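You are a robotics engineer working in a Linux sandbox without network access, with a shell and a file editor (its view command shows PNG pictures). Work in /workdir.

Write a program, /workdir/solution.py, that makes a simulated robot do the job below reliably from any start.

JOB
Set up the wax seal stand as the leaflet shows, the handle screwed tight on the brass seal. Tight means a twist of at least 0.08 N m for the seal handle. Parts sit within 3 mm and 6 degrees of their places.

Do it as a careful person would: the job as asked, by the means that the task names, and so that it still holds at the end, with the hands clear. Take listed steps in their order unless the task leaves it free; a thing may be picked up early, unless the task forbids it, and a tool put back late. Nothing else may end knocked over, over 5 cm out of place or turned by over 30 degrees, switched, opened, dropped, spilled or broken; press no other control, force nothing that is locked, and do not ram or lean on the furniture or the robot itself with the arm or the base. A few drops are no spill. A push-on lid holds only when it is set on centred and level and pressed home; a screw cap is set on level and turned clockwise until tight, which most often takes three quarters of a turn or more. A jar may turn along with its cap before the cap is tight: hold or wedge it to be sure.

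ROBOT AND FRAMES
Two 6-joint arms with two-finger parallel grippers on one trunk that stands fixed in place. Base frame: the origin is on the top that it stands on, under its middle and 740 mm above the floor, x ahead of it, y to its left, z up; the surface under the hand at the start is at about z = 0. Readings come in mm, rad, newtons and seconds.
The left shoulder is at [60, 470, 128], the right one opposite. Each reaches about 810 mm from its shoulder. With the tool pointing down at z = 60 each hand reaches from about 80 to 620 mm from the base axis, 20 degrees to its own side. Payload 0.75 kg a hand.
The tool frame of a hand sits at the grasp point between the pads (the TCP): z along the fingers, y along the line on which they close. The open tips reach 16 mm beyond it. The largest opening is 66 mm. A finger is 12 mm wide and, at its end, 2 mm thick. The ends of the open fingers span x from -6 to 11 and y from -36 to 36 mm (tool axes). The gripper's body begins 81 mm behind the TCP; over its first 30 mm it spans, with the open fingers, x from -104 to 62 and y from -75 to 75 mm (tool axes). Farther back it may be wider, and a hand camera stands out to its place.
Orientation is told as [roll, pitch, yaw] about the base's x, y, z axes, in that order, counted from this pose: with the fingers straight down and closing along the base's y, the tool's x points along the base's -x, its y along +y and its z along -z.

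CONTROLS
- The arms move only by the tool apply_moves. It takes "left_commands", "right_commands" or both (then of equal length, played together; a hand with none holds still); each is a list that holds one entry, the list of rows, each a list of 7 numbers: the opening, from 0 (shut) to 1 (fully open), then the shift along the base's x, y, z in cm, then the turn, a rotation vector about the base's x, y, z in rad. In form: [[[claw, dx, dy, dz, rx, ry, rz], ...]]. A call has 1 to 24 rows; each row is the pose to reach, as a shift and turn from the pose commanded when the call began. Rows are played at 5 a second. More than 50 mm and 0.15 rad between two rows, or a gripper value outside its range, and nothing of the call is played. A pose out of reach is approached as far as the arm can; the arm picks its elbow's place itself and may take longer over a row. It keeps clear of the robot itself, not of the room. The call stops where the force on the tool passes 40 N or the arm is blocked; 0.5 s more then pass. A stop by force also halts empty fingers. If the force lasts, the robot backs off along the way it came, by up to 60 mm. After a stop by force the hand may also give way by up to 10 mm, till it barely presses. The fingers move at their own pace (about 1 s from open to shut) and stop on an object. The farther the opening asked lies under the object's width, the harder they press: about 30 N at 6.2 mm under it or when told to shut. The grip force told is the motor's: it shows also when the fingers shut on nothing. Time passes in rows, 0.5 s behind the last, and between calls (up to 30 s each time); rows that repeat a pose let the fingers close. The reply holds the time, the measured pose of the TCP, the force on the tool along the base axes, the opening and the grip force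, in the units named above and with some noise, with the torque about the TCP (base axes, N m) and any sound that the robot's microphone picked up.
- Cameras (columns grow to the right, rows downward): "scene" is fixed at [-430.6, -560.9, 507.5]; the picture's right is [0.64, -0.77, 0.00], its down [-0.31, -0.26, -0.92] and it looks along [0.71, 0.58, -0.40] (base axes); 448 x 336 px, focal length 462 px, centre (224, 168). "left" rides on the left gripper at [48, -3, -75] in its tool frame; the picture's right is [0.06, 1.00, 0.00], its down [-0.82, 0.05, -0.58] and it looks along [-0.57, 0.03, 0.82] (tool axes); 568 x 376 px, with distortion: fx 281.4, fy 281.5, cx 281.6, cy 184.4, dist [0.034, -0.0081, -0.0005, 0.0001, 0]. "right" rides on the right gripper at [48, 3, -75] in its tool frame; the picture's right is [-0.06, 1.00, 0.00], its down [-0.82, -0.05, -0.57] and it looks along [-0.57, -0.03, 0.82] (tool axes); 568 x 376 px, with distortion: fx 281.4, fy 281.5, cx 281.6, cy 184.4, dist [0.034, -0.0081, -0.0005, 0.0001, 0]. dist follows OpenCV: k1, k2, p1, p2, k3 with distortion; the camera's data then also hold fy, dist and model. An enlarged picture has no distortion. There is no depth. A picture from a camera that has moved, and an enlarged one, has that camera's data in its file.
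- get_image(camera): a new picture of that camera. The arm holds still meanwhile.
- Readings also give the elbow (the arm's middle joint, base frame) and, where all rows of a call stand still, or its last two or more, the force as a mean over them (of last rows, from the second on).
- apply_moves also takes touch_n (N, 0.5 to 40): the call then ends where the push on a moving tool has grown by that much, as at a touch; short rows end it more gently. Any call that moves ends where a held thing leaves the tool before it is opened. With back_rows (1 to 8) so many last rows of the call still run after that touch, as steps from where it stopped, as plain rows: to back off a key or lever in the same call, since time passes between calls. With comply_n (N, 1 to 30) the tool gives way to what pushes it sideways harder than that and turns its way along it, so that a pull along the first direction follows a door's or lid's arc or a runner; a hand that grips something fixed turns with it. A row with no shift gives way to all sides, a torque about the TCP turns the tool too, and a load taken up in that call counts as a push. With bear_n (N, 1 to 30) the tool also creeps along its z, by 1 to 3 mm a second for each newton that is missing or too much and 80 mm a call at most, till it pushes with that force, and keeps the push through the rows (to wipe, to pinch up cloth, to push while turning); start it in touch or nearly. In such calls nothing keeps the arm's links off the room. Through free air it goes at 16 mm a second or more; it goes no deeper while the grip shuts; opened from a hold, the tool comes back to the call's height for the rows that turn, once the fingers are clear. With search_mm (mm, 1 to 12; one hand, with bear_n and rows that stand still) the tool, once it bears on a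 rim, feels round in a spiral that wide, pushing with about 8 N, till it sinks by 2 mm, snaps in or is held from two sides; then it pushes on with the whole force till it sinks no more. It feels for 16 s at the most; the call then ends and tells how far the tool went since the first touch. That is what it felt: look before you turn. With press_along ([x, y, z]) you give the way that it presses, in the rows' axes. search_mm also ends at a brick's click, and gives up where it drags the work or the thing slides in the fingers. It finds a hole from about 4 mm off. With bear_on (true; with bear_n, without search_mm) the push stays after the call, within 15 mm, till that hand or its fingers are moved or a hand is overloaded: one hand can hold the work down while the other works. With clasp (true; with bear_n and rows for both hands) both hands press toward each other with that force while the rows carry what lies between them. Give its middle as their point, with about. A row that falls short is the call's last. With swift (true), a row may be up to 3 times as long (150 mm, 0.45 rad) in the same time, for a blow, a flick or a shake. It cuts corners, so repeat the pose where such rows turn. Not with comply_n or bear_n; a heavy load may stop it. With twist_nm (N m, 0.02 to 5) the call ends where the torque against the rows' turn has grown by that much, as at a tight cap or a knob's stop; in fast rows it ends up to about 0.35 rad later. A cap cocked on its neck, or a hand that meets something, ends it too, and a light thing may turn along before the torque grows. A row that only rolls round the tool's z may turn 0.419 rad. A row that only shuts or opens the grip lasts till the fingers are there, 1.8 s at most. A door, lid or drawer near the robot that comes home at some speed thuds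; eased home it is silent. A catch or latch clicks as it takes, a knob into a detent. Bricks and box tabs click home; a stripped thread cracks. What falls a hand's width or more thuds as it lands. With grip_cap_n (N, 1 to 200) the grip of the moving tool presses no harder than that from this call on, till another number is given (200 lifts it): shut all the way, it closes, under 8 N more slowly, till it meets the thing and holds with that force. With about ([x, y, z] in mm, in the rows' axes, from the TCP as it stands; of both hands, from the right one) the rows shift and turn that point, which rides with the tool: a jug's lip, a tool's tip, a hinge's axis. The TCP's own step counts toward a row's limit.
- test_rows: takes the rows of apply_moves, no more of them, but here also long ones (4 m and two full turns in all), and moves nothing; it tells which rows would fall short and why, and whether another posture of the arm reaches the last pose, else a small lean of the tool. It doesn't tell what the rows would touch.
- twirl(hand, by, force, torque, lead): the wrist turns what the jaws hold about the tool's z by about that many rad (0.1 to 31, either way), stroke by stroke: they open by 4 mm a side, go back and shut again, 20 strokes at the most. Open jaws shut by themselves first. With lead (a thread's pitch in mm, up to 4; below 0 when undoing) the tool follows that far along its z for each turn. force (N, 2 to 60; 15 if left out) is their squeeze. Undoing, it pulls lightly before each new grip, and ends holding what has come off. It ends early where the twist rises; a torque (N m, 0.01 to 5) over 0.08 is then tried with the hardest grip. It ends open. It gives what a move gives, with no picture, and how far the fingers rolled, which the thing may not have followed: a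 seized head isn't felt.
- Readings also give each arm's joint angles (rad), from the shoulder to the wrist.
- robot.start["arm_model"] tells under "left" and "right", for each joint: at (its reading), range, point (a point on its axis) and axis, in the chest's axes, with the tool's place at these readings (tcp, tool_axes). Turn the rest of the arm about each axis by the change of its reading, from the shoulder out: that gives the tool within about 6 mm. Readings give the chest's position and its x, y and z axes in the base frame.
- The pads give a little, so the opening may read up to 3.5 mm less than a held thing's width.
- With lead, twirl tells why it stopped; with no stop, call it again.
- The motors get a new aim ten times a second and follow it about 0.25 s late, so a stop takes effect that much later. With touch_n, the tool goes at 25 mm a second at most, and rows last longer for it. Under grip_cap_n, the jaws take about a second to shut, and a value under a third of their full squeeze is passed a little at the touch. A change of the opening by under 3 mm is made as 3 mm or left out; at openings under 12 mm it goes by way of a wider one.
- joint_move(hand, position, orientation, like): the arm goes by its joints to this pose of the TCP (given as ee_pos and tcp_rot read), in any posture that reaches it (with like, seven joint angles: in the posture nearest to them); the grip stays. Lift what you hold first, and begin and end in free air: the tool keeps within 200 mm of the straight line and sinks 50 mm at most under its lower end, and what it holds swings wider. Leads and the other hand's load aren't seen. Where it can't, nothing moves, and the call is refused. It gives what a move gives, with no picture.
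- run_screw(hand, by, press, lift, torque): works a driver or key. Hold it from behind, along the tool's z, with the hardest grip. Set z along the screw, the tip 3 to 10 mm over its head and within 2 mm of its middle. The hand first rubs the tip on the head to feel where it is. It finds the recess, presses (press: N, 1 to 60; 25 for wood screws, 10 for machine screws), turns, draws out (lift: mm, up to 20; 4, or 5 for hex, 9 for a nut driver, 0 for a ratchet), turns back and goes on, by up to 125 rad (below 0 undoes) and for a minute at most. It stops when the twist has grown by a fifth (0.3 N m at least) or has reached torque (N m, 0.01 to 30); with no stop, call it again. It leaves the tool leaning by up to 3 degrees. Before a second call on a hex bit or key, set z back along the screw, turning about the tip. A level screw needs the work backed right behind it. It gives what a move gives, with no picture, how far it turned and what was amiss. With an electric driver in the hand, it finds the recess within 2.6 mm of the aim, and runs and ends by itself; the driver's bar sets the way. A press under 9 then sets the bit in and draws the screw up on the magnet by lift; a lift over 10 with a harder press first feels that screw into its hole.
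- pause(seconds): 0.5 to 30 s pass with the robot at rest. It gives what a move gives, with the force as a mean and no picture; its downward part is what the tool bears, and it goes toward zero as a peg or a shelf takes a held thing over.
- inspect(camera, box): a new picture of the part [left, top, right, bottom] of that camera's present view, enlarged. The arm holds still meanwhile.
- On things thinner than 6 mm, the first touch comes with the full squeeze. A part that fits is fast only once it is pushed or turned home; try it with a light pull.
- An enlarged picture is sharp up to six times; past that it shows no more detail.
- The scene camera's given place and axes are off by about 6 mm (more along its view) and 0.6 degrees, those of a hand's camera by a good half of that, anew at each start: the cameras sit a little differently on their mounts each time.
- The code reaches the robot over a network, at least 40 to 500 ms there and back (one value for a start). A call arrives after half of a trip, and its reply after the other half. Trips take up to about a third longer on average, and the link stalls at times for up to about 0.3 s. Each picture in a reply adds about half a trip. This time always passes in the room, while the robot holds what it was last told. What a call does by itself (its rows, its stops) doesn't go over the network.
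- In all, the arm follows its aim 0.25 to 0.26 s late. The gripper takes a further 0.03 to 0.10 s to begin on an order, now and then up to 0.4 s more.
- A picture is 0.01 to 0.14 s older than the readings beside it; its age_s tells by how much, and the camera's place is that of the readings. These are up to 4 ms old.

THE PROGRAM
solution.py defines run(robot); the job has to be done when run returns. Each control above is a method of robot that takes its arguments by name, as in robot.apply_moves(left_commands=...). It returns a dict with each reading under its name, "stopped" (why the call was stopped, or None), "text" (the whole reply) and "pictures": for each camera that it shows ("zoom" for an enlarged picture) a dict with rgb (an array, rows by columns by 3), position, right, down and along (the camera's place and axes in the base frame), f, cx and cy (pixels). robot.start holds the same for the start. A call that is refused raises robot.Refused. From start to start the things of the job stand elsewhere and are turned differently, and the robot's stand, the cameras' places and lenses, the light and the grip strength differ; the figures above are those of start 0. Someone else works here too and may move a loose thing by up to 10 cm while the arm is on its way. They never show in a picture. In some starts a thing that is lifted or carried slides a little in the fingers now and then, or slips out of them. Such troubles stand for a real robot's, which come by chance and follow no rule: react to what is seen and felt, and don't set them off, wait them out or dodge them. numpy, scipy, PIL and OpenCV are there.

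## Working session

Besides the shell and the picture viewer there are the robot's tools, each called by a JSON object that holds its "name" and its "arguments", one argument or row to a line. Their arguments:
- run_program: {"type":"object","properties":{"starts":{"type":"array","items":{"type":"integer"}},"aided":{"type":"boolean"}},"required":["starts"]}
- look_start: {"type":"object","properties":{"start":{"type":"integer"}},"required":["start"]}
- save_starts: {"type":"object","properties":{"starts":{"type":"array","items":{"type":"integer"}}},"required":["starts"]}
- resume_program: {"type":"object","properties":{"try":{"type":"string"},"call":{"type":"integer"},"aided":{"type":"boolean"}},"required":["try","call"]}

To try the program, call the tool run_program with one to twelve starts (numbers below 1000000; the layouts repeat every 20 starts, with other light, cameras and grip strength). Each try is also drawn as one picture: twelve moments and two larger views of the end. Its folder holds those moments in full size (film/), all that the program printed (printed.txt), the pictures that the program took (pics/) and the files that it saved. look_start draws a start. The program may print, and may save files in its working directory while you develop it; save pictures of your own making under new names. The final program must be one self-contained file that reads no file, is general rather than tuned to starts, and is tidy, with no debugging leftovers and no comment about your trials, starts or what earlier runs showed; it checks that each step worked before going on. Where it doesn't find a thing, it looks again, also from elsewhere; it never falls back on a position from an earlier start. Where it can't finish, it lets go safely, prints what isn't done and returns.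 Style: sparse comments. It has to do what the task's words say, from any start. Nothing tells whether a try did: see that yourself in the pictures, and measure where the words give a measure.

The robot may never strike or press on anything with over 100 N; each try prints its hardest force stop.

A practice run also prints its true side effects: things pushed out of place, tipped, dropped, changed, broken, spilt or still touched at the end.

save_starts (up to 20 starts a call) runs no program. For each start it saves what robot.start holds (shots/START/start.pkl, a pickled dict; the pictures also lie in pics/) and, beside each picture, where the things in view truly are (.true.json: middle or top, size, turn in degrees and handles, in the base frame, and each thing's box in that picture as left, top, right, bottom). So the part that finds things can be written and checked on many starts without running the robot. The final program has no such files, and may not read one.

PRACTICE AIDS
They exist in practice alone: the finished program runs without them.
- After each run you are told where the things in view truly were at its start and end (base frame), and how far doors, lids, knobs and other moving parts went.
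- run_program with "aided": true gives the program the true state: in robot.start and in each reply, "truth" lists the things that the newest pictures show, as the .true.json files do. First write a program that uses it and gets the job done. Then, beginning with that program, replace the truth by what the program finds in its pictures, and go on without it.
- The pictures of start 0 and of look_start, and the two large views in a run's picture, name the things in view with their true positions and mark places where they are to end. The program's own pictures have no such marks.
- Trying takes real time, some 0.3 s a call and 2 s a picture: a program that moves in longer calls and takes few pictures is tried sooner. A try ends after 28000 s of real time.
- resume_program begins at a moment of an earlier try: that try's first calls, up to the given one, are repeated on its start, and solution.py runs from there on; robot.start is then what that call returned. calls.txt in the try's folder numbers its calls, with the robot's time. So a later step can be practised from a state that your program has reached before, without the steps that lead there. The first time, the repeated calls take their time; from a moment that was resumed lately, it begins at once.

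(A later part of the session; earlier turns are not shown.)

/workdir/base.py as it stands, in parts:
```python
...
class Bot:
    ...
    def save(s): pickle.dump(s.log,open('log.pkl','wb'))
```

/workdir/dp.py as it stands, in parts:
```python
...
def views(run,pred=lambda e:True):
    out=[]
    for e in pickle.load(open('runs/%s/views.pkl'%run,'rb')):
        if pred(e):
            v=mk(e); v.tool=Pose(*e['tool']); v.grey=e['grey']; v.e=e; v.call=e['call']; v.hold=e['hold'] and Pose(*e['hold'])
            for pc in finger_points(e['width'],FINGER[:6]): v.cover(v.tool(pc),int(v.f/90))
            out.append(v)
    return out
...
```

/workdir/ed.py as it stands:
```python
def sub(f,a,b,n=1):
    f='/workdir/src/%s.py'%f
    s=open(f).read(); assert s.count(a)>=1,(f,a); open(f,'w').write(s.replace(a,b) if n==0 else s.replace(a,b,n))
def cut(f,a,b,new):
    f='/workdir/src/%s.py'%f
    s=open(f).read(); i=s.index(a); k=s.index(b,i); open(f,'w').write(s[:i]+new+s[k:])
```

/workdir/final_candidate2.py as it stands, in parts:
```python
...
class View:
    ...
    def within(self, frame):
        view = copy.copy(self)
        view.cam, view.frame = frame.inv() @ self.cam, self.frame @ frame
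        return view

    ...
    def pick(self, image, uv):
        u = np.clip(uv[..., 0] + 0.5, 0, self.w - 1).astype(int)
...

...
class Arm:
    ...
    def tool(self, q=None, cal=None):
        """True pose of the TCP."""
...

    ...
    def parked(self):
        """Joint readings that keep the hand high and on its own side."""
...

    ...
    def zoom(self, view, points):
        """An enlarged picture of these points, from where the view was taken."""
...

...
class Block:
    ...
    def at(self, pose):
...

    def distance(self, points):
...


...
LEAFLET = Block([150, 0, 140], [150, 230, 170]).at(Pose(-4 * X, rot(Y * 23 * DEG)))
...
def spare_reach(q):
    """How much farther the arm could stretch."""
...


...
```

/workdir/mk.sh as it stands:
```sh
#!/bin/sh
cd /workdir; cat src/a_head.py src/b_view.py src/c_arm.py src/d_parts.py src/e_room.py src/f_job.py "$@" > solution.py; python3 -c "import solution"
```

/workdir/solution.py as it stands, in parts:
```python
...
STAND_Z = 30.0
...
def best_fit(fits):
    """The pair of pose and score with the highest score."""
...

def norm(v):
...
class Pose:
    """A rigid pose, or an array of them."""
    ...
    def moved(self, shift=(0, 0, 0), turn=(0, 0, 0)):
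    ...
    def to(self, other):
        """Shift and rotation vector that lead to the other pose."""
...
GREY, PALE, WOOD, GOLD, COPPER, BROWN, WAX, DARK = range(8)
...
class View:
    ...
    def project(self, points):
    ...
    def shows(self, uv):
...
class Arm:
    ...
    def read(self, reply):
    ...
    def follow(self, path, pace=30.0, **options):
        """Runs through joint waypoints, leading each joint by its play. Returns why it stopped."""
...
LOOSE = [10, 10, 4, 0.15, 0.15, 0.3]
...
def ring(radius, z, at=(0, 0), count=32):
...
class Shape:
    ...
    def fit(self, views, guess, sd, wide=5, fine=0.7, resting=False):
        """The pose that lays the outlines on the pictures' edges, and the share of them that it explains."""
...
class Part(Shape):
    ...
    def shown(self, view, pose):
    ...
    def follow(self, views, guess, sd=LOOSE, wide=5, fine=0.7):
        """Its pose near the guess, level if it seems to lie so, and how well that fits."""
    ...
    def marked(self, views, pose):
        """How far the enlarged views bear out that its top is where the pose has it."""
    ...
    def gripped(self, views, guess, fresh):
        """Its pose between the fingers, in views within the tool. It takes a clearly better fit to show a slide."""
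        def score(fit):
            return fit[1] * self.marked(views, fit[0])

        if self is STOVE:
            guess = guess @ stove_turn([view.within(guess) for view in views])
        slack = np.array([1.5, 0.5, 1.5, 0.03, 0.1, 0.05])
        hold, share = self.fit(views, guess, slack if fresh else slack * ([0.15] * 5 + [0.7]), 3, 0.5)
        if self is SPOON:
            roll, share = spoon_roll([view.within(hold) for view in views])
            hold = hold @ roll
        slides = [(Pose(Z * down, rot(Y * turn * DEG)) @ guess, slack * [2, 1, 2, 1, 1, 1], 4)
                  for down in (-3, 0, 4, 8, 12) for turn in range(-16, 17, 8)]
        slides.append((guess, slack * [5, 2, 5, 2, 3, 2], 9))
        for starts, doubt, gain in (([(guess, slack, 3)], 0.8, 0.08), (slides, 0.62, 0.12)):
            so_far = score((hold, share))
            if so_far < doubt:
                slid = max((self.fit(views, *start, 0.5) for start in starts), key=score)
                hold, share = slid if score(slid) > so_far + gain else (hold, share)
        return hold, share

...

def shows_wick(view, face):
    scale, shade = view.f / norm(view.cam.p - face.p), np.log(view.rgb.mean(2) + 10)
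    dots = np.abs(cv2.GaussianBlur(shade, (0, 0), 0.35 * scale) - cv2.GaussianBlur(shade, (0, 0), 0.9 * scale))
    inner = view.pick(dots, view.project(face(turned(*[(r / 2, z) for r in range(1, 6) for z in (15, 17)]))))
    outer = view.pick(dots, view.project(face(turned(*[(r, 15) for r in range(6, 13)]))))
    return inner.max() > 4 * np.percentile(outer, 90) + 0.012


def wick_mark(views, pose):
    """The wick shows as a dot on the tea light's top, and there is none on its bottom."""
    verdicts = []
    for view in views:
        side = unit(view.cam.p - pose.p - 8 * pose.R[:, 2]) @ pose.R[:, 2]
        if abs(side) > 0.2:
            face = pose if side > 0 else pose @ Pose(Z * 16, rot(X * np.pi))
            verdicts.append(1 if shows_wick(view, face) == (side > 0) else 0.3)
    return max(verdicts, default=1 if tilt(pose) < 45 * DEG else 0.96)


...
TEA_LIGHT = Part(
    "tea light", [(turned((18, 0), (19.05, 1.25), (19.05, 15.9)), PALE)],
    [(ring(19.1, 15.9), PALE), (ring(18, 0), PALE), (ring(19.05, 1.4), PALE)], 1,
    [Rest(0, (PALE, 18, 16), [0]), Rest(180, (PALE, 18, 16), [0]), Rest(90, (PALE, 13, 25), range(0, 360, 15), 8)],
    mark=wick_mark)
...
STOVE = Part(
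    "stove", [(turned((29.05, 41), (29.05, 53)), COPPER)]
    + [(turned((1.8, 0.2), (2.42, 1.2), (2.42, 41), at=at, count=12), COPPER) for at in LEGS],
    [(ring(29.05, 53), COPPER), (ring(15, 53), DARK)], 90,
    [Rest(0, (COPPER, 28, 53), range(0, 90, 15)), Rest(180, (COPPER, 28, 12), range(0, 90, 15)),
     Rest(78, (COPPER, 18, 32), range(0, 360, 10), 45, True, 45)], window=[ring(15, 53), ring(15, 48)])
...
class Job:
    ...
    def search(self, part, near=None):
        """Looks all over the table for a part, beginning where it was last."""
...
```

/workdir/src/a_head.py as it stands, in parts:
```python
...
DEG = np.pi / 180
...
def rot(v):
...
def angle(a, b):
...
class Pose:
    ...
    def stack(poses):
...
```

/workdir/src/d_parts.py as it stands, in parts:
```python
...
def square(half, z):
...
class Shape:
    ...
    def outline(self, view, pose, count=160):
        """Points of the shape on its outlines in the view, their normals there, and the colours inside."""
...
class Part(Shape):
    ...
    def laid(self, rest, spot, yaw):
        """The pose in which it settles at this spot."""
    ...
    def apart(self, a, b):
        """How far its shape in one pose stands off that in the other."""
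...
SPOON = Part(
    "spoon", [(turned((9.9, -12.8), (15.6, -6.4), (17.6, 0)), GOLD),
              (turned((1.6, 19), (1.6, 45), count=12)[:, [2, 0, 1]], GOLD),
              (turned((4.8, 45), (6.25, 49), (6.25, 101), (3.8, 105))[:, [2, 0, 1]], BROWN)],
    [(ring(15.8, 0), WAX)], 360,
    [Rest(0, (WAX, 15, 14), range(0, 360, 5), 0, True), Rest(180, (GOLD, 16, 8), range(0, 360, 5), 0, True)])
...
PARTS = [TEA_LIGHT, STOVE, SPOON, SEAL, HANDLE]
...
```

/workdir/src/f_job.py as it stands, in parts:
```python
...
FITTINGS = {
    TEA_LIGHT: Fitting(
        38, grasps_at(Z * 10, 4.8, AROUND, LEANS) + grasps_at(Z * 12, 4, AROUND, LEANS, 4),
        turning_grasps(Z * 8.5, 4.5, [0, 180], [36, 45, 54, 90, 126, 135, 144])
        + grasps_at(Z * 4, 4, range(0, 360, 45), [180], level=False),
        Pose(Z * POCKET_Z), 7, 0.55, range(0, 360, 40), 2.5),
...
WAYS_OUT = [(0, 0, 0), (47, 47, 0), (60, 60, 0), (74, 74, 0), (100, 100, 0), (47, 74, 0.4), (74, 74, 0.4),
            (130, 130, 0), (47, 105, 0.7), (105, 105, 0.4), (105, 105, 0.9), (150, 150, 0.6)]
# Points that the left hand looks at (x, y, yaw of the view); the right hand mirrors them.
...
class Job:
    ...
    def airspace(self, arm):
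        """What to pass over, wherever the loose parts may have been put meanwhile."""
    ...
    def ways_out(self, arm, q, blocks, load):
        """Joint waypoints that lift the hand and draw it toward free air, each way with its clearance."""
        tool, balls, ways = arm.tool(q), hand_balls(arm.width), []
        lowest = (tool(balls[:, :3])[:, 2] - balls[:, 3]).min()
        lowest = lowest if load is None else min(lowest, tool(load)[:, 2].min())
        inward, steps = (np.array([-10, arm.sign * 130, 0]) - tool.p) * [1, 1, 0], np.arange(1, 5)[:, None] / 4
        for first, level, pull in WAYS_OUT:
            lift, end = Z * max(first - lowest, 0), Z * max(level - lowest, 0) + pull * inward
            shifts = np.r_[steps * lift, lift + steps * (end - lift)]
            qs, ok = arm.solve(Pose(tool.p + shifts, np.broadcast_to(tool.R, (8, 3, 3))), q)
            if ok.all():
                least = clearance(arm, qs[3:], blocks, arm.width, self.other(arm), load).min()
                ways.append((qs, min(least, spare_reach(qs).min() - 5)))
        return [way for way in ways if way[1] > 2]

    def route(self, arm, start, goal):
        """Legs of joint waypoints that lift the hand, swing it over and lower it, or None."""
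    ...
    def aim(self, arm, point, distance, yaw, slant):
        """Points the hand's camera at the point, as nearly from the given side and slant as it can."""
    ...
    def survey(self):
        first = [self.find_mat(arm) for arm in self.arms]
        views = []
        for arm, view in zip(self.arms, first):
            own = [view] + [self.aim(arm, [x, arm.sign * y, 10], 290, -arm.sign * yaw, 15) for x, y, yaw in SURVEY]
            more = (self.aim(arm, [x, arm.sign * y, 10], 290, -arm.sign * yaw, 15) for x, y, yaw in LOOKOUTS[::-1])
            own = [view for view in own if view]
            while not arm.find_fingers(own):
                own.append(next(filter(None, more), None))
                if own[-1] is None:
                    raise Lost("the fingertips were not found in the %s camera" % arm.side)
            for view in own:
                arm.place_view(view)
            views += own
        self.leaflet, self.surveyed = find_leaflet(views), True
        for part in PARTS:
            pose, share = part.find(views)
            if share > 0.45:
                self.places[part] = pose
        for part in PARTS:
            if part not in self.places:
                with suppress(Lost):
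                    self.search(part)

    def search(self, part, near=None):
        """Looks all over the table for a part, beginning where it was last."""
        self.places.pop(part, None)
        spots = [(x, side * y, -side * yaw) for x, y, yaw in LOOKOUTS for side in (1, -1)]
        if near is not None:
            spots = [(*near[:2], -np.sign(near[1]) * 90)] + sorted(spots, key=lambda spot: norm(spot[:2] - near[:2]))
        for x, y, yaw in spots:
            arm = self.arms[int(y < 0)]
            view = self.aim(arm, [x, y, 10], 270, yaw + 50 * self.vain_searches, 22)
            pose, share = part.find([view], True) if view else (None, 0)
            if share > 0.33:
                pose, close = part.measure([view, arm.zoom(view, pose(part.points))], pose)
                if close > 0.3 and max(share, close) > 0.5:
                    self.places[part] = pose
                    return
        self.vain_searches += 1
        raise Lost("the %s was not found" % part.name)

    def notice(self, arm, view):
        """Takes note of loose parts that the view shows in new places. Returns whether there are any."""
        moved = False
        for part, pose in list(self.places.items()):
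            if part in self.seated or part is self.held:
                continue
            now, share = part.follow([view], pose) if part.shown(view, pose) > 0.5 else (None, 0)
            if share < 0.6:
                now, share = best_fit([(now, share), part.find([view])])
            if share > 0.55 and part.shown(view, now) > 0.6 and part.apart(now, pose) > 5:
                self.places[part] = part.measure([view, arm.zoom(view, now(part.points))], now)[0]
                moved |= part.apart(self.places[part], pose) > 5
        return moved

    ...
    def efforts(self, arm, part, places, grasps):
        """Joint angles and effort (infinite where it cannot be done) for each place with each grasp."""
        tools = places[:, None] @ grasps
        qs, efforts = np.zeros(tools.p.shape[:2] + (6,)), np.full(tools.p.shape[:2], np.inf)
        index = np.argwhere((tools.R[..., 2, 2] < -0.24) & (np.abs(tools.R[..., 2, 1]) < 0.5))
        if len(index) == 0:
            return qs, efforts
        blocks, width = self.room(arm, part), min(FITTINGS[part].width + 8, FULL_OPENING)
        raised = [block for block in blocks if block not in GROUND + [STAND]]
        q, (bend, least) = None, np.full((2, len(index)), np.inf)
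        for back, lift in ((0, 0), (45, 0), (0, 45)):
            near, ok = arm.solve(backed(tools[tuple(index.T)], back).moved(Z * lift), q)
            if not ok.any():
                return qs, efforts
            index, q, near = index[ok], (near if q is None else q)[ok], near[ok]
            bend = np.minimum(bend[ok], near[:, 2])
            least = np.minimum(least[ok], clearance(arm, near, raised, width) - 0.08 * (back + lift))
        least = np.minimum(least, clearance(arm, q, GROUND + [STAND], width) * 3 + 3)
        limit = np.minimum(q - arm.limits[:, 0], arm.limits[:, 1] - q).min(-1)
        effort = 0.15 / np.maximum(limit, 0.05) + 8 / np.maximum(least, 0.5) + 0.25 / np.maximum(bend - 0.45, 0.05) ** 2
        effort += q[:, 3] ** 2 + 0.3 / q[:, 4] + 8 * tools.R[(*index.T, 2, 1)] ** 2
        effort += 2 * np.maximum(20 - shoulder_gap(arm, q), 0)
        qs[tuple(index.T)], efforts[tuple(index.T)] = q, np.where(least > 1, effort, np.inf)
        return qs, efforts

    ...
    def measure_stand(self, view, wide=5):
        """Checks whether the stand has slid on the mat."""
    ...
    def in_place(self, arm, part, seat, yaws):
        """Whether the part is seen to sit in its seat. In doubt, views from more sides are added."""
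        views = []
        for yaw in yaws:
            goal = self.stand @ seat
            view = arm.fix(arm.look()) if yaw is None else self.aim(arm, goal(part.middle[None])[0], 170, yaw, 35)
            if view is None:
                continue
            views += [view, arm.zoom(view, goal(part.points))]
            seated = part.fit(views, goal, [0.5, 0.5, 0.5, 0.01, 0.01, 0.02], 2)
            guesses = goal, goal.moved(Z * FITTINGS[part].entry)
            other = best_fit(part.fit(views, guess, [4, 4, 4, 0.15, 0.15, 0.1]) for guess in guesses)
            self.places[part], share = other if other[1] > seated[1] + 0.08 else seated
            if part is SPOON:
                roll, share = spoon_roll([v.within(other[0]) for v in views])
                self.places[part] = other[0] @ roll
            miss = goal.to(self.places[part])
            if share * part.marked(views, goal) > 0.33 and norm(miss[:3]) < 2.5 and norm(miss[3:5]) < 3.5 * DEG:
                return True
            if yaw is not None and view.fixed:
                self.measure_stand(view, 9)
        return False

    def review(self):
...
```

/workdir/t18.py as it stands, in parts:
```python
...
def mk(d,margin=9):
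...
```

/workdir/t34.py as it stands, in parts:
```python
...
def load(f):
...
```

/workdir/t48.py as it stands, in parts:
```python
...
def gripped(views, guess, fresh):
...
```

View /workdir/m.png

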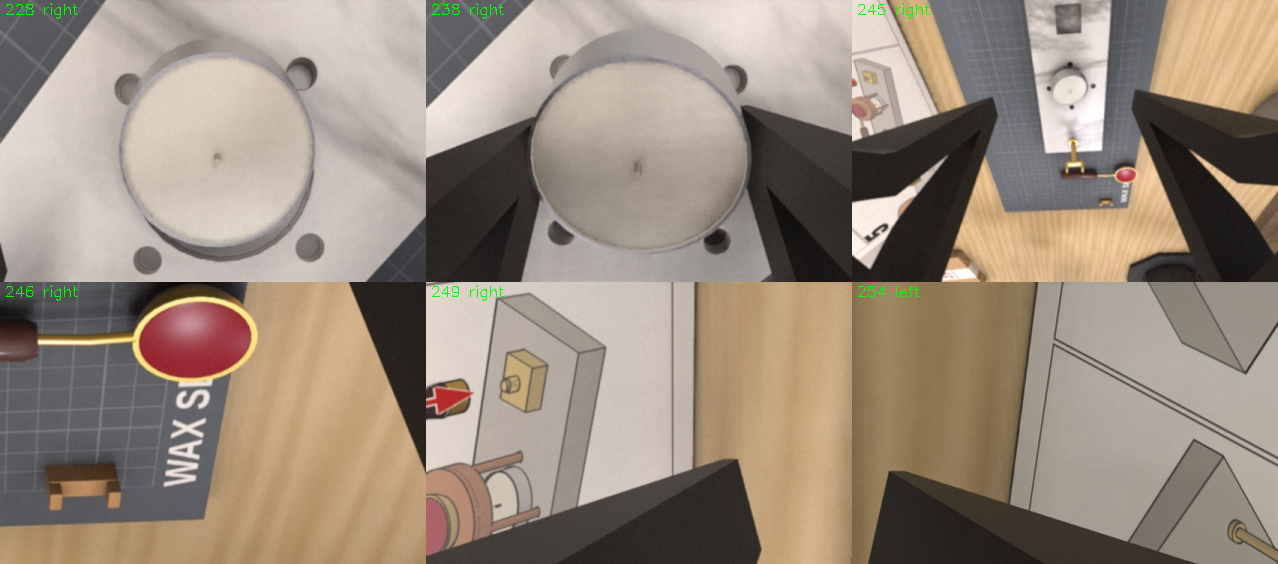

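```bash
cd /workdir && mkdir -p old/src_ctx11 && cp src/*.py old/src_ctx11/ && cp solution.py old/sol_prev.py && python3 - <<'E'
from ed import *
sub('d_parts','[(ring(19.1, 15.9), PALE), (ring(18, 0), PALE), (ring(19.05, 1.4), PALE)], 1,',
 '[(ring(19.1, 15.9), PALE), (ring(18.35, 15.6), PALE), (ring(18, 0), PALE), (ring(19.05, 1.4), PALE)], 1,')
sub('d_parts','''            verdicts.append(1 if shows_wick(view, face) == (side > 0) else 0.3)
''','''            verdicts.append(0.3 if shows_wick(view, face) != (side > 0) else 1.2 if side > 0 else 1)
''')
sub('d_parts','''            return fit[1] * self.marked(views, fit[0])

        if self is STOVE:''','''            return fit[1] * self.marked(views, fit[0]) * (1 - 0.4 * abs(guess.to(fit[0])[4]))

        if self is STOVE:''')
sub('d_parts','''        slides.append((guess, slack * [5, 2, 5, 2, 3, 2], 9))
        for starts, doubt, gain in (([(guess, slack, 3)], 0.8, 0.08), (slides, 0.62, 0.12)):''',
'''        slides += [(guess.moved([x, 0, z]), slack * [1, 1, 1, 1, 0.3, 1], 2)
                   for x in (-6, -4, -2, 2, 4, 6) for z in (0, 2.5)]
        slides.append((guess, slack * [5, 2, 5, 2, 3, 2], 9))
        for starts, doubt, gain in (([(guess, slack, 3)], 0.8, 0.08), (slides, 0.62, 0.1)):''')
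sub('d_parts','''def shows_wick(view, face):''','''def find_on_stand(view):
    """The tea light's likeliest pose on the stand, where its colour does not set it off."""
    spots = np.mgrid[-33:34:11, -88:89:11, STAND_Z:STAND_Z + 1].reshape(3, -1).T
    spots = spots[view.shows(view.project(spots)) & (norm(spots - view.cam.p) < 330)]
    return best_fit([(None, 0)] + [TEA_LIGHT.follow([view], Pose(spot), LOOSE, 8, 1) for spot in spots])


def shows_wick(view, face):''')
E
./mk.sh && cat > t54.py <<'E'
from t18 import *
import re,time
rs=sorted(glob.glob('runs/06[145]*/views.pkl'))[int(sys.argv[1])::4]
for r in rs:
    V=pickle.load(open(r,'rb')); log=open(r[:-9]+'log.txt',errors='ignore').read()
    m=re.search(r'(\d+)\s+in_place -> True tea light',log); m2=re.search(r'(\d+)\s+seat \w+ \n',log[m.end():]) if m else None
    if not m2: continue
    c0=int(re.search(r'(\d+)\s+take \w+ tea light',log)[1]); out=[]
    for kind,lo,hi,n in (('E',0,c0,1),('T',int(m[1]),int(m2[1]),2)):
        k=0
        for d in V:
            if lo<d['call']<hi and d['K'][0,0]<400 and k<n and d['fixed']:
                v=mk(d,1)
                if TEA_LIGHT.shown(v,Pose(Z*23))>.9 and norm(v.cam.p-Z*30)<330:
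                    k+=1;t=time.time(); p,s=find_on_stand(v); out.append('%s d%.0f %.2f %s t%.0f'%(kind,norm(v.cam.p-Z*30),s,p.p.round(),time.time()-t))
    print(r[9:17],' | '.join(out),flush=True)
E
(python3 t54.py 0 > o0.txt &  python3 t54.py 1 > o1.txt; wait); cat o0.txt o1.txt
```

```text
start190 E d277 0.31 [ 2. 13. 32.] t3 | T d228 0.41 [11. -9. 31.] t3 | T d210 0.33 [  7. -78.  34.] t3
start353 E d279 0.34 [ 2. 13. 33.] t2 | T d323 0.37 [  1. -16.  30.] t2
start390 E d276 0.33 [ 2. 14. 31.] t3 | T d234 0.31 [  2. -79.  34.] t3 | T d213 0.34 [  9. -79.  34.] t3
start193 E d278 0.32 [ 2. 13. 32.] t3 | T d322 0.35 [  1. -19.  31.] t2
start197 E d276 0.34 [ 2. 13. 32.] t3
start205 E d275 0.37 [-3. 20. 33.] t2 | T d253 0.38 [ -0. -62.  35.] t3 | T d219 0.32 [-3.  0. 28.] t2
start193 E d273 0.37 [ 2. 12. 30.] t3 | T d322 0.34 [  1. -21.  31.] t2
start233 E d274 0.38 [ 3. 12. 30.] t3 | T d325 0.37 [  1. -21.  31.] t2
start191 E d274 0.28 [ 3. 12. 31.] t3 | T d300 0.39 [  9. -17.  31.] t2
start355 E d278 0.29 [ 3. 13. 32.] t2
start400 E d274 0.26 [ 2. 14. 32.] t3 | T d259 0.35 [  4. -68.  34.] t2
start194 E d277 0.35 [ 2.  1. 27.] t3 | T d244 0.32 [ 10. -10.  31.] t2
start198 E d274 0.37 [-1. 18. 31.] t2
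start207 E d274 0.30 [ 1.  1. 27.] t3 | T d234 0.49 [-1. -0. 23.] t4 | T d215 0.41 [14. 13. 33.] t3
start238 E d275 0.39 [-1. 18. 31.] t3 | T d313 0.34 [  7. -91.  34.] t2
```

```bash
cd /workdir && cat > t55.py <<'E'
from t18 import *
import re,time
from PIL import Image
import os
if not os.path.exists('t55.pkl'):
  D=[]
  for r in sorted(glob.glob('runs/06[145]*/views.pkl')+glob.glob('runs/055*/views.pkl')):
    V=pickle.load(open(r,'rb')); log=open(r[:-9]+'log.txt',errors='ignore').read()
    m=re.search(r'(\d+)\s+in_place -> True tea light',log); m2=re.search(r'(\d+)\s+seat \w+ \n',log[m.end():]) if m else None
    if not m2: continue
    c0=int(re.search(r'(\d+)\s+take \w+ tea light',log)[1])
    for kind,lo,hi,n in (('E',0,c0,1),('T',int(m[1]),int(m2[1]),1)):
        k=0
        for d in V:
            if lo<d['call']<hi and d['K'][0,0]<400 and k<n and d['fixed']:
                v=mk(d,1)
                if TEA_LIGHT.shown(v,Pose(Z*23))>.9 and norm(v.cam.p-Z*30)<330: k+=1; D.append((r[9:17],kind,d))
  pickle.dump(D,open('t55.pkl','wb'))
D=pickle.load(open('t55.pkl','rb')); ims=[]; res={'E':[],'T':[]}
cells=np.moveaxis(np.mgrid[-40:41:2.5,-95:96:2.5,40:41],0,-1)[:,:,0]
r=norm(np.moveaxis(np.mgrid[-16:17,-16:17],0,-1))*2.5
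inside,around=r<=15,(r>21)&(r<29)
for n,kind,d in D:
    v=mk(d,1); soft=np.log(cv2.GaussianBlur(v.rgb,(0,0),1)+8); uv=v.project(cells)
    y=v.pick(soft[...,1]-soft[...,2],uv); y=y-np.median(y)
    seen=np.exp(-((y-.06)/.04)**2)*v.shows(uv)
    score=cv2.filter2D(seen,-1,inside/inside.sum()-1.5*around/around.sum(),borderType=cv2.BORDER_CONSTANT)
    k=np.unravel_index(score.argmax(),score.shape); res[kind].append((score.max(),norm(cells[k][:2]),np.median(y[norm(cells[...,:2])<12])))
    ims.append(np.hstack([v.pick(v.rgb,uv).astype('u1'),np.repeat(np.clip(y*1500+100,0,255).astype('u1')[...,None],3,2)]))
for k in res: print(k,len(res[k]),np.percentile(res[k],[0,10,25,50,75,90,100],axis=0).T)
ims=[i for i,(n,k,d) in zip(ims,D) if k=='T'][:24]
Image.fromarray(cv2.resize(np.vstack([np.hstack(ims[i:i+3]) for i in range(0,24,3)]),None,fx=2.2,fy=2.2)).save('m.png')
E
python3 t55.py
```

```text
E 41 [[ 0.09  0.11  0.14  0.18  0.24  0.36  0.58]
 [ 9.01 15.   63.29 65.43 69.15 70.4  84.34]
 [-0.   -0.   -0.    0.    0.    0.01  0.03]]
T 29 [[ 0.15  0.17  0.26  0.33  0.43  0.48  0.69]
 [ 2.5  27.41 30.52 48.28 60.83 76.06 86.96]
 [-0.07 -0.04 -0.02 -0.01 -0.    0.01  0.05]]
```

View /workdir/m.png

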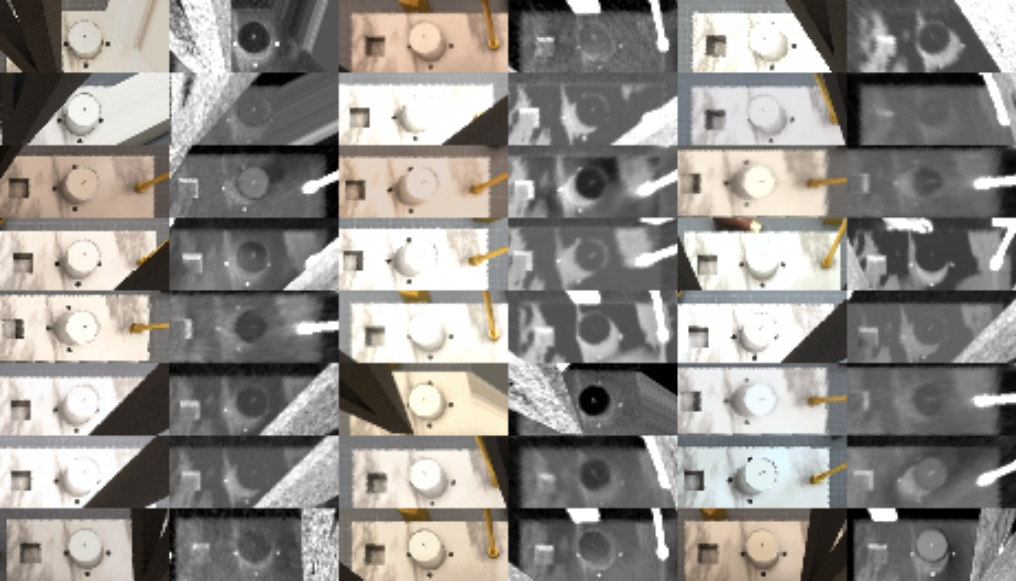

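```bash
cd /workdir && python3 - <<'E'
from ed import *
cut('d_parts','def find_on_stand(view):','def shows_wick','')
sub('f_job','''        self.places.pop(part, None)
        spots = [(x, side''','''        self.places.pop(part, None)
        if part is TEA_LIGHT and self.search_stand():
            return
        spots = [(x, side''')
sub('f_job','''            if share > 0.33:
                pose, close''','''            if share > 0.33 and self.leaflet.distance(pose.p) > -10:
                pose, close''')
sub('f_job','''    def notice(self, arm, view):''','''    def search_stand(self):
        """Whether the tea light is on the stand, where only its rim and wick set it off."""
        arm = self.arms[self.vain_searches % 2]
        view = self.aim(arm, Z * STAND_Z, 170, 0, 20)
        for y in (0, -50, 50) if view else ():
            close = arm.zoom(view, square(40, STAND_Z) + Y * y)
            spots = np.mgrid[-30:31:10, y - 20:y + 21:10].reshape(2, -1).T
            guesses = [TEA_LIGHT.laid(TEA_LIGHT.rests[0], spot, 0) for spot in spots]
            pose, share = best_fit(TEA_LIGHT.follow([close], guess, LOOSE, 8) for guess in guesses)
            if share > 0.42:
                self.places[TEA_LIGHT] = pose
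                return True
        return False

    def notice(self, arm, view):''')
sub('f_job','''        views = []
        for yaw in yaws:
            goal = self.stand @ seat''','''        views, sits = [], True
        for yaw in yaws:
            goal = self.stand @ seat''')
sub('f_job','''            if share * part.marked(views, goal) > 0.33 and norm(miss[:3]) < 2.5 and norm(miss[3:5]) < 3.5 * DEG:
                return True
            if yaw is not None and view.fixed:
                self.measure_stand(view, 9)
        return False
''','''            sits = share * part.marked(views, goal) > 0.33 and norm(miss[:3]) < 2.5 and norm(miss[3:5]) < 3.5 * DEG
            if sits and (share > 0.52 or len(views) > 2):
                break
            if not sits and yaw is not None and view.fixed:
                self.measure_stand(view, 9)
        return sits
''')
sub('f_job','''                ways.append((qs, min(least, spare_reach(qs).min() - 5)))''','''                ways.append((qs, min(least, max(spare_reach(qs).min() - 5, 2.5))))''')
sub('f_job','''(105, 105, 0.9), (150, 150, 0.6)]''','''(105, 105, 0.9), (150, 150, 0.6), (0, 130, 0.6)]''')
E
./mk.sh; cat src/dev_land.py src/dev_slip.py; grep -n "want\|straight ->" runs/065_start218/log.txt | sed -n '60,64p' | cut -c1-100
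```

```text
from scipy.optimize import lsq_linear
def nudge(arm, pose):
    tool, axes, points = arm.chain(arm.q)
    J = np.concatenate([np.cross(axes, tool.p - points), 40 * axes], -1).T * np.array([1, 1, .4, 1, 1, 1])[:, None]
    miss = arm.tool().to(pose) * [1, 1, .4, 40, 40, 40]
    up = arm.lag > 0
    dq = lsq_linear(J, miss, (np.where(up, 0, -1), np.where(up, 1, 0))).x
    return arm.follow([arm.q + dq])
def _run(self):
    rng = np.random.default_rng(1); data = []
    for arm in self.arms:
        o = self.other(arm); o.follow([o.solve(Pose([320, o.sign * 400, 260], facing(0)))[0]])
        for y, yaw in ((0, -1.2), (-arm.sign * 60, .2)):
            G = Pose([220, y, 135], facing(yaw * arm.sign))
            arm.follow([arm.solve(G.moved(Z * 40))[0]])
            for rep in range(7):
                for scheme in 'BFGH':
                    g = G.moved(rng.normal(size=3) * [1, 1, .3]); errs = []
                    def go(h, how='s', off=0):
                        q0, l0 = arm.q.copy(), arm.lag.copy()
                        p = g.moved(Z * h + off)
                        if how == 's': arm.straight(p)
                        elif how == 'n': nudge(arm, p)
                        else: arm.straight(arm.tool().moved(Z * (h - last[0])))
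                        last[0] = h; errs.append(np.r_[g.moved(Z * h).to(arm.tool()), q0, l0, arm.q, arm.lag])
                    last = [0]
                    go(11)
                    radial = unit((g.p - arm.points[0]) * [1, 1, 0]); side = np.cross(Z, radial)
                    if scheme == 'B': [go(h) for h in (7, 4.5, 2.5, 1, -2)]
                    if scheme == 'F': go(7); [go(h, 'o') for h in (4.5, 2.5, 1, -2)]
                    if scheme == 'G': go(7); [go(h, 'n') for h in (4.5, 2.5, 1, -2)]
                    if scheme == 'H':
                        go(9, 's', 4 * side); go(6, 's', 1.5 * side); go(3, 'n', .4 * side); go(1, 'n'); go(-2, 'n')
                    data.append((arm.side, y, scheme, np.array(errs), radial))
    pickle.dump(data, open('land.pkl', 'wb'))
Job.run = _run
Job.leave = lambda self: None


def _run(self):
    self.survey()
    for k in range(10):
        depth = (4.5, 9.5)[k % 2]
        FITTINGS[SEAL] = Fitting(24, grasps_at(Z * 12, depth, range(0, 360, 90), [0]), [], [Pose()], Pose([-50, -150, 8]), 7, range(0, 360, 90))
        try:
            arm, grasp, place, final = self.reach_for(SEAL)
            L('DEPTH', depth)
            self.take(arm, SEAL, grasp)
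            L('FORCE', arm.reply[arm.side + '_finger_force'], arm.width)
            home = self.places[SEAL]
            for shift in (20 * Z, 40 * X, -40 * X, -20 * Z):
                self.check(arm.straight(arm.tool().moved(shift), 20))
                L('FORCE', arm.reply[arm.side + '_finger_force'], arm.width)
            h = self.hold
            self.check_hold(arm, True)
            L('SLID', h.to(self.hold) * [1, 1, 1, 57, 57, 57])
            self.set_down(arm, home)
        except Trouble:
            self.recover(SEAL)
Job.run = _run
```

```bash
cd /workdir && python3 - <<'E'
import pickle,numpy as np
rows=pickle.load(open('t41.pkl','rb'))
for lo,hi in ((0,.7),(.7,.8),(.8,.9),(.9,1),(1,1.2),(1.2,1.5),(1.5,2),(2,4)):
    r=[x for x in rows if lo<=x[0]<hi]
    if r: print(lo,hi,len(r),'calls',np.percentile([x[1] for x in r],[50,90]),'rms',np.percentile([x[2] for x in r],[50,90]).round(1),'fail',sum(not x[3] for x in r))
for x in sorted(rows)[:14]: print('%.2f'%x[0],x[1],'%.1f'%x[2],*x[3:])
E
cat > t56.py <<'E'
from t18 import *
def load(d):
    st=pickle.load(open(d+'/state.pkl','rb'))
    class R: start=st['start']; Refused=KeyError
    j=Job(R)
    for a,c in zip(j.arms,st['arms']): a.cal,a.q,a.width=c
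    j.places={p:Pose(*st['places'][p.name]) for p in PARTS if p.name in st['places']}
    j.leaflet=LEAFLET.at(Pose(170*X))
    return j
if __name__=='__main__':
    j=load('runs/065_start218'); a=j.arms[0]; print(a.q,a.tool().p,list(p.name for p in j.places)); j.seated={STOVE:0}
    a.width=21.6
    for w in j.ways_out(a,a.q,j.airspace(a),None): print(w[0][:,2],w[1])
    print(j.route(a,a.q,a.parked()) is not None)
    f=FITTINGS[SPOON]; j.places[SPOON]=Pose([-81.35,156.81,22.21],rot(np.array([-.3,3.5,.9])*DEG))
    q0,e0=j.efforts(a,SPOON,Pose.stack([j.places[SPOON]]),f.grasps[:f.seating]); q1,e1=j.efforts(a,SPOON,f.goals,f.grasps[:f.seating])
    for k in range(11): print(k*6-30,q0[0,k,2].round(2),e0[0,k].round(1),q1[0,k,2].round(2),e1[0,k].round(1),f.costs[k].round(1))
E
python3 t56.py
```

```text
0.7 0.8 1 calls [21. 21.] rms [3.8 3.8] fail 0
0.9 1 7 calls [24.  45.8] rms [2.9 4. ] fail 1
1 1.2 53 calls [21.  44.8] rms [2.3 3.4] fail 1
1.2 1.5 189 calls [25.  57.2] rms [2.1 2.7] fail 4
1.5 2 190 calls [26.  52.1] rms [1.8 2.6] fail 4
2 4 4 calls [ 31.5 103.6] rms [1.8 2.3] fail 0
0.72 21 3.8 True spoon left 065_start218
0.95 19 2.6 True stove right 036_start133
0.97 20 3.5 True seal left 039_start171
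0.98 21 1.5 True seal left 061_start191
0.98 24 3.6 True stove right 039_start173
0.99 47 2.9 True seal left 036_start131
1.00 45 2.6 True seal left 037_start151
1.00 31 4.7 False spoon left 037_start145
1.00 53 3.3 True tea light left 036_start138
1.01 20 4.6 True spoon left 065_start238
1.01 26 2.7 True stove right 055_start473
1.02 36 2.3 True seal left 061_start326
1.03 20 3.1 True spoon left 038_start164
1.04 18 3.7 True tea light left 064_start198
[ 1.05  1.01  0.22  0.18  2.02 -0.44] [  9.29  51.19 143.98] ['stove', 'spoon', 'seal', 'handle']
[0.21 0.21 0.21 0.21 0.21 0.21 0.21 0.21] 2.5
[0.21 0.21 0.21 0.21 0.21 0.21 0.21 0.21] 2.5
[0.21 0.21 0.21 0.21 0.21 0.21 0.21 0.21] 2.5
[0.21 0.21 0.21 0.21 0.21 0.21 0.21 0.21] 2.5
[0.21 0.21 0.21 0.21 0.21 0.21 0.21 0.21] 2.5
[0.21 0.21 0.21 0.21 0.51 0.64 0.74 0.83] 2.5
[0.21 0.21 0.21 0.21 0.51 0.64 0.74 0.83] 2.5
[0.21 0.21 0.21 0.21 0.61 0.79 0.92 1.03] 2.5
[0.21 0.21 0.21 0.21 0.51 0.64 0.74 0.83] 2.5
[0.21 0.21 0.21 0.21 0.67 0.86 1.01 1.14] 2.5
[0.21 0.21 0.21 0.21 0.58 0.73 0.85 0.95] 2.5
True
-30 1.36 inf 1.55 2.4 6.2
-24 1.42 inf 1.45 2.2 4.0
-18 1.48 5.0 1.34 2.1 2.2
-12 1.54 2.7 1.21 2.1 1.0
-6 1.59 2.1 1.07 2.4 0.2
0 1.64 1.6 0.9 4.1 0.0
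6 1.69 1.3 0.0 inf 0.2
12 1.74 1.2 0.0 inf 1.0
18 1.78 1.3 0.0 inf 2.2
24 1.82 1.4 0.0 inf 4.0
30 1.86 1.6 0.0 inf 6.2
```

```bash
cd /workdir && python3 - <<'E'
from ed import *
sub('f_job','''        effort = 0.15 / np.maximum(limit, 0.05) + 8 / np.maximum(least, 0.5) + 0.25 / np.maximum(bend - 0.45, 0.05) ** 2''','''        effort = 0.15 / np.maximum(limit, 0.05) + 8 / np.maximum(least, 0.5) + 0.5 / np.maximum(bend - 0.45, 0.05) ** 2''')
E
./mk.sh; cat > t57.py <<'E'
from t18 import *
import re
P={p.name:p for p in PARTS}; n=0; out=[]
for r in sorted(glob.glob('runs/055_*/views.pkl')+glob.glob('runs/06*/views.pkl')+glob.glob('runs/03[89]_*/views.pkl'))[int(sys.argv[1])::2]:
    V=pickle.load(open(r,'rb')); log=open(r[:-9]+'log.txt',errors='ignore').read()
    G={int(m[1]):(m[2],bool(m[3]),np.array(m[4].split(),float),float(m[5])) for m in re.finditer(r'(\d+)\s+gripped -> ([a-z ]+?)(\*?) \[(.*?)\] ([\d.]+)',log)}
    for i,d in enumerate(V):
        if d['call'] not in G or not d['held']: continue
        name,first,step,share=G[d['call']]
        if name=='tea light' or (share>.63 and norm(step[:3])<2.5 and norm(step[3:5])<5): continue
        vs=[mk(V[i-1],1),mk(d,1)]; hold=Pose(*d['hold']); old=hold.moved(step[:3],step[3:]/57)
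        new,sh=P[name].gripped([v.within(vs[0].tool) for v in vs],hold,first); n+=1
        if P[name].apart(new,old)>1.2 and name!='handle' or name=='handle' and (norm(new.p-old.p)>1.2 or angle(new.R[:,2],old.R[:,2])>2*DEG): print(r[5:17],d['call'],name,'*'*first,'old',step[[0,2,4]].round(1),share,'new',(hold.to(new)*[1,1,1,57,57,57])[[0,2,4]].round(1),'%.2f'%sh,flush=True)
print(n)
E
(timeout 560 python3 t57.py 0 > o0.txt &  timeout 560 python3 t57.py 1 > o1.txt; wait); cat o0.txt o1.txt
```

```text
038_start163 328 handle  old [ 2.8  8.4 -7. ] 0.66 new [5.1 2.2 0.2] 0.63
039_start173 228 handle * old [1.4 0.7 1.8] 0.42 new [ 0.1 -0.   0. ] 0.50
039_start173 234 handle  old [ 0.  0. -0.] 0.55 new [-1.  -0.8 -1.6] 0.62
039_start173 263 handle  old [1.  4.4 0.7] 0.43 new [ 0.4  4.3 -0.1] 0.63
055_start189 290 handle  old [-10.1  -1.1 -13.5] 0.49 new [0.9 2.5 0.2] 0.58
055_start189 297 handle  old [0.2 0.  0.2] 0.54 new [11.9  3.7 14.8] 0.67
064_start193 491 spoon  old [ 1.  -6.5 -4.3] 0.65 new [-0.8 -5.1 -1.2] 0.64
187
038_start154 229 handle * old [0.5 0.9 2. ] 0.59 new [ 1.3 -0.3  4.2] 0.62
039_start166 349 seal  old [-1.   7.9 15.1] 0.68 new [-1.9  2.8  0.6] 0.53
039_start170 350 handle  old [-1.5  6.2  7.8] 0.63 new [-1.8  7.6  9.5] 0.75
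055_start307 148 spoon  old [ 0.3  0.  -0.7] 0.78 new [ 0.3 -0.2 -0.9] 0.77
055_start394 205 handle * old [ 1.9 -1.3  4.2] 0.49 new [ 2.6 -2.5  5.8] 0.53
167
```

```bash
cd /workdir && cat > t58.py <<'E'
from t18 import *
import re
from PIL import Image
P={p.name:p for p in PARTS}; ims=[]
for r,c in (('038_start163',328),('039_start166',349)):
    V=pickle.load(open('runs/%s/views.pkl'%r,'rb')); log=open('runs/%s/log.txt'%r,errors='ignore').read()
    m=re.search(r'%d\s+gripped -> ([a-z ]+?)(\*?) \[(.*?)\] ([\d.]+)'%c,log); step=np.array(m[3].split(),float); p=P[m[1]]
    print([l.split('gripped ->')[1] for l in log[m.end():].splitlines() if 'gripped' in l][:3])
    i=[k for k,d in enumerate(V) if d['call']==c][0]; vs=[mk(V[i-1],1),mk(V[i],1)]; ws=[v.within(vs[0].tool) for v in vs]; hold=Pose(*V[i]['hold']); old=hold.moved(step[:3],step[3:]/57)
    new,sh=p.gripped(ws,hold,False)
    for pose,col in ((old,(0,255,0)),(new,(255,0,0))):
        im=V[i]['rgb'][:376].copy(); print(p.marked(ws,pose))
        for u in ws[1].project(pose(p.outline(ws[1],pose,250)[0])): cv2.circle(im,tuple(int(round(x)) for x in u),1,col,-1)
        ims.append(im)
Image.fromarray(np.vstack([np.hstack(ims[i:i+2]) for i in (0,2)])).save('m.png')
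E
python3 t58.py
```

```text
[' handle* [ 0.42 -1.01  0.2   1.26  0.22  0.1 ] 0.53', ' handle [ 0.11 -0.03  0.03  0.02  0.07 -0.1 ] 0.52', ' handle [ 0.1  -0.03  0.    0.03  0.1  -0.08] 0.54']
1
1
[' seal* [-0.49 -0.02 -0.67 -0.06 -0.37  0.6 ] 0.70', ' seal [ 0.11  0.01  0.04 -0.01  0.1   0.21] 0.71', ' seal [ 0.05 -0.01 -0.01 -0.01  0.02 -0.09] 0.71']
0.88
0.88
```

View /workdir/m.png

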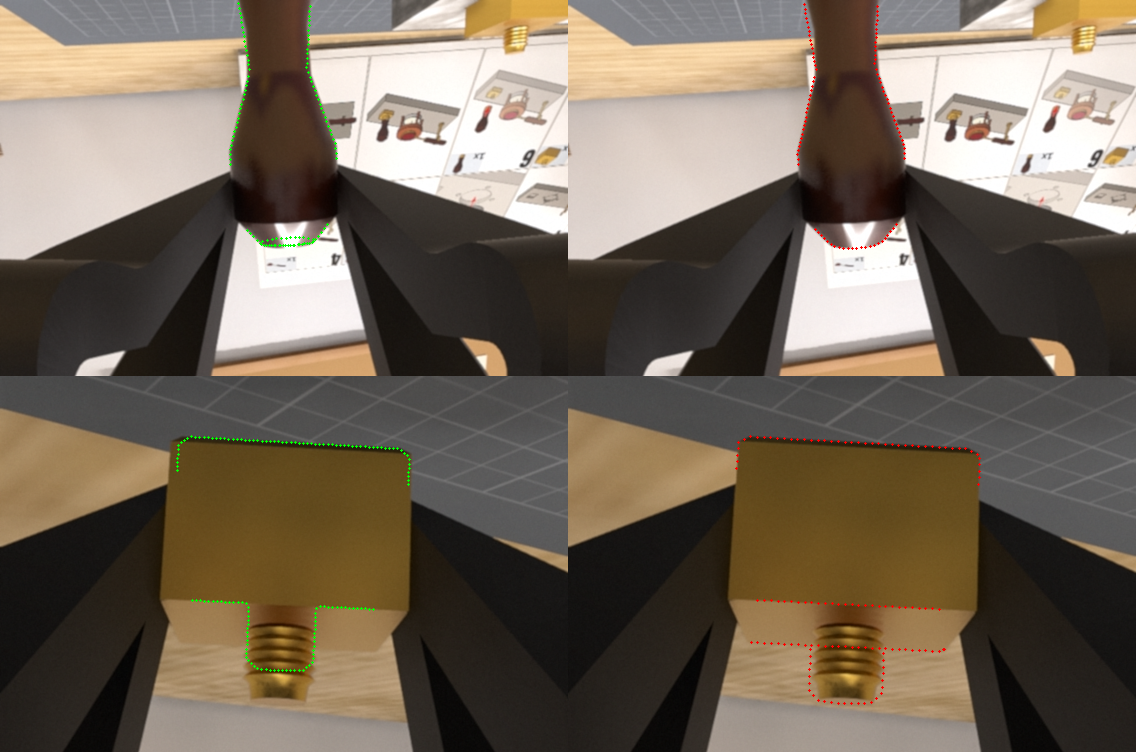

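```bash
cd /workdir && ./mk.sh src/z_log.py
```

```text
(no output)
```

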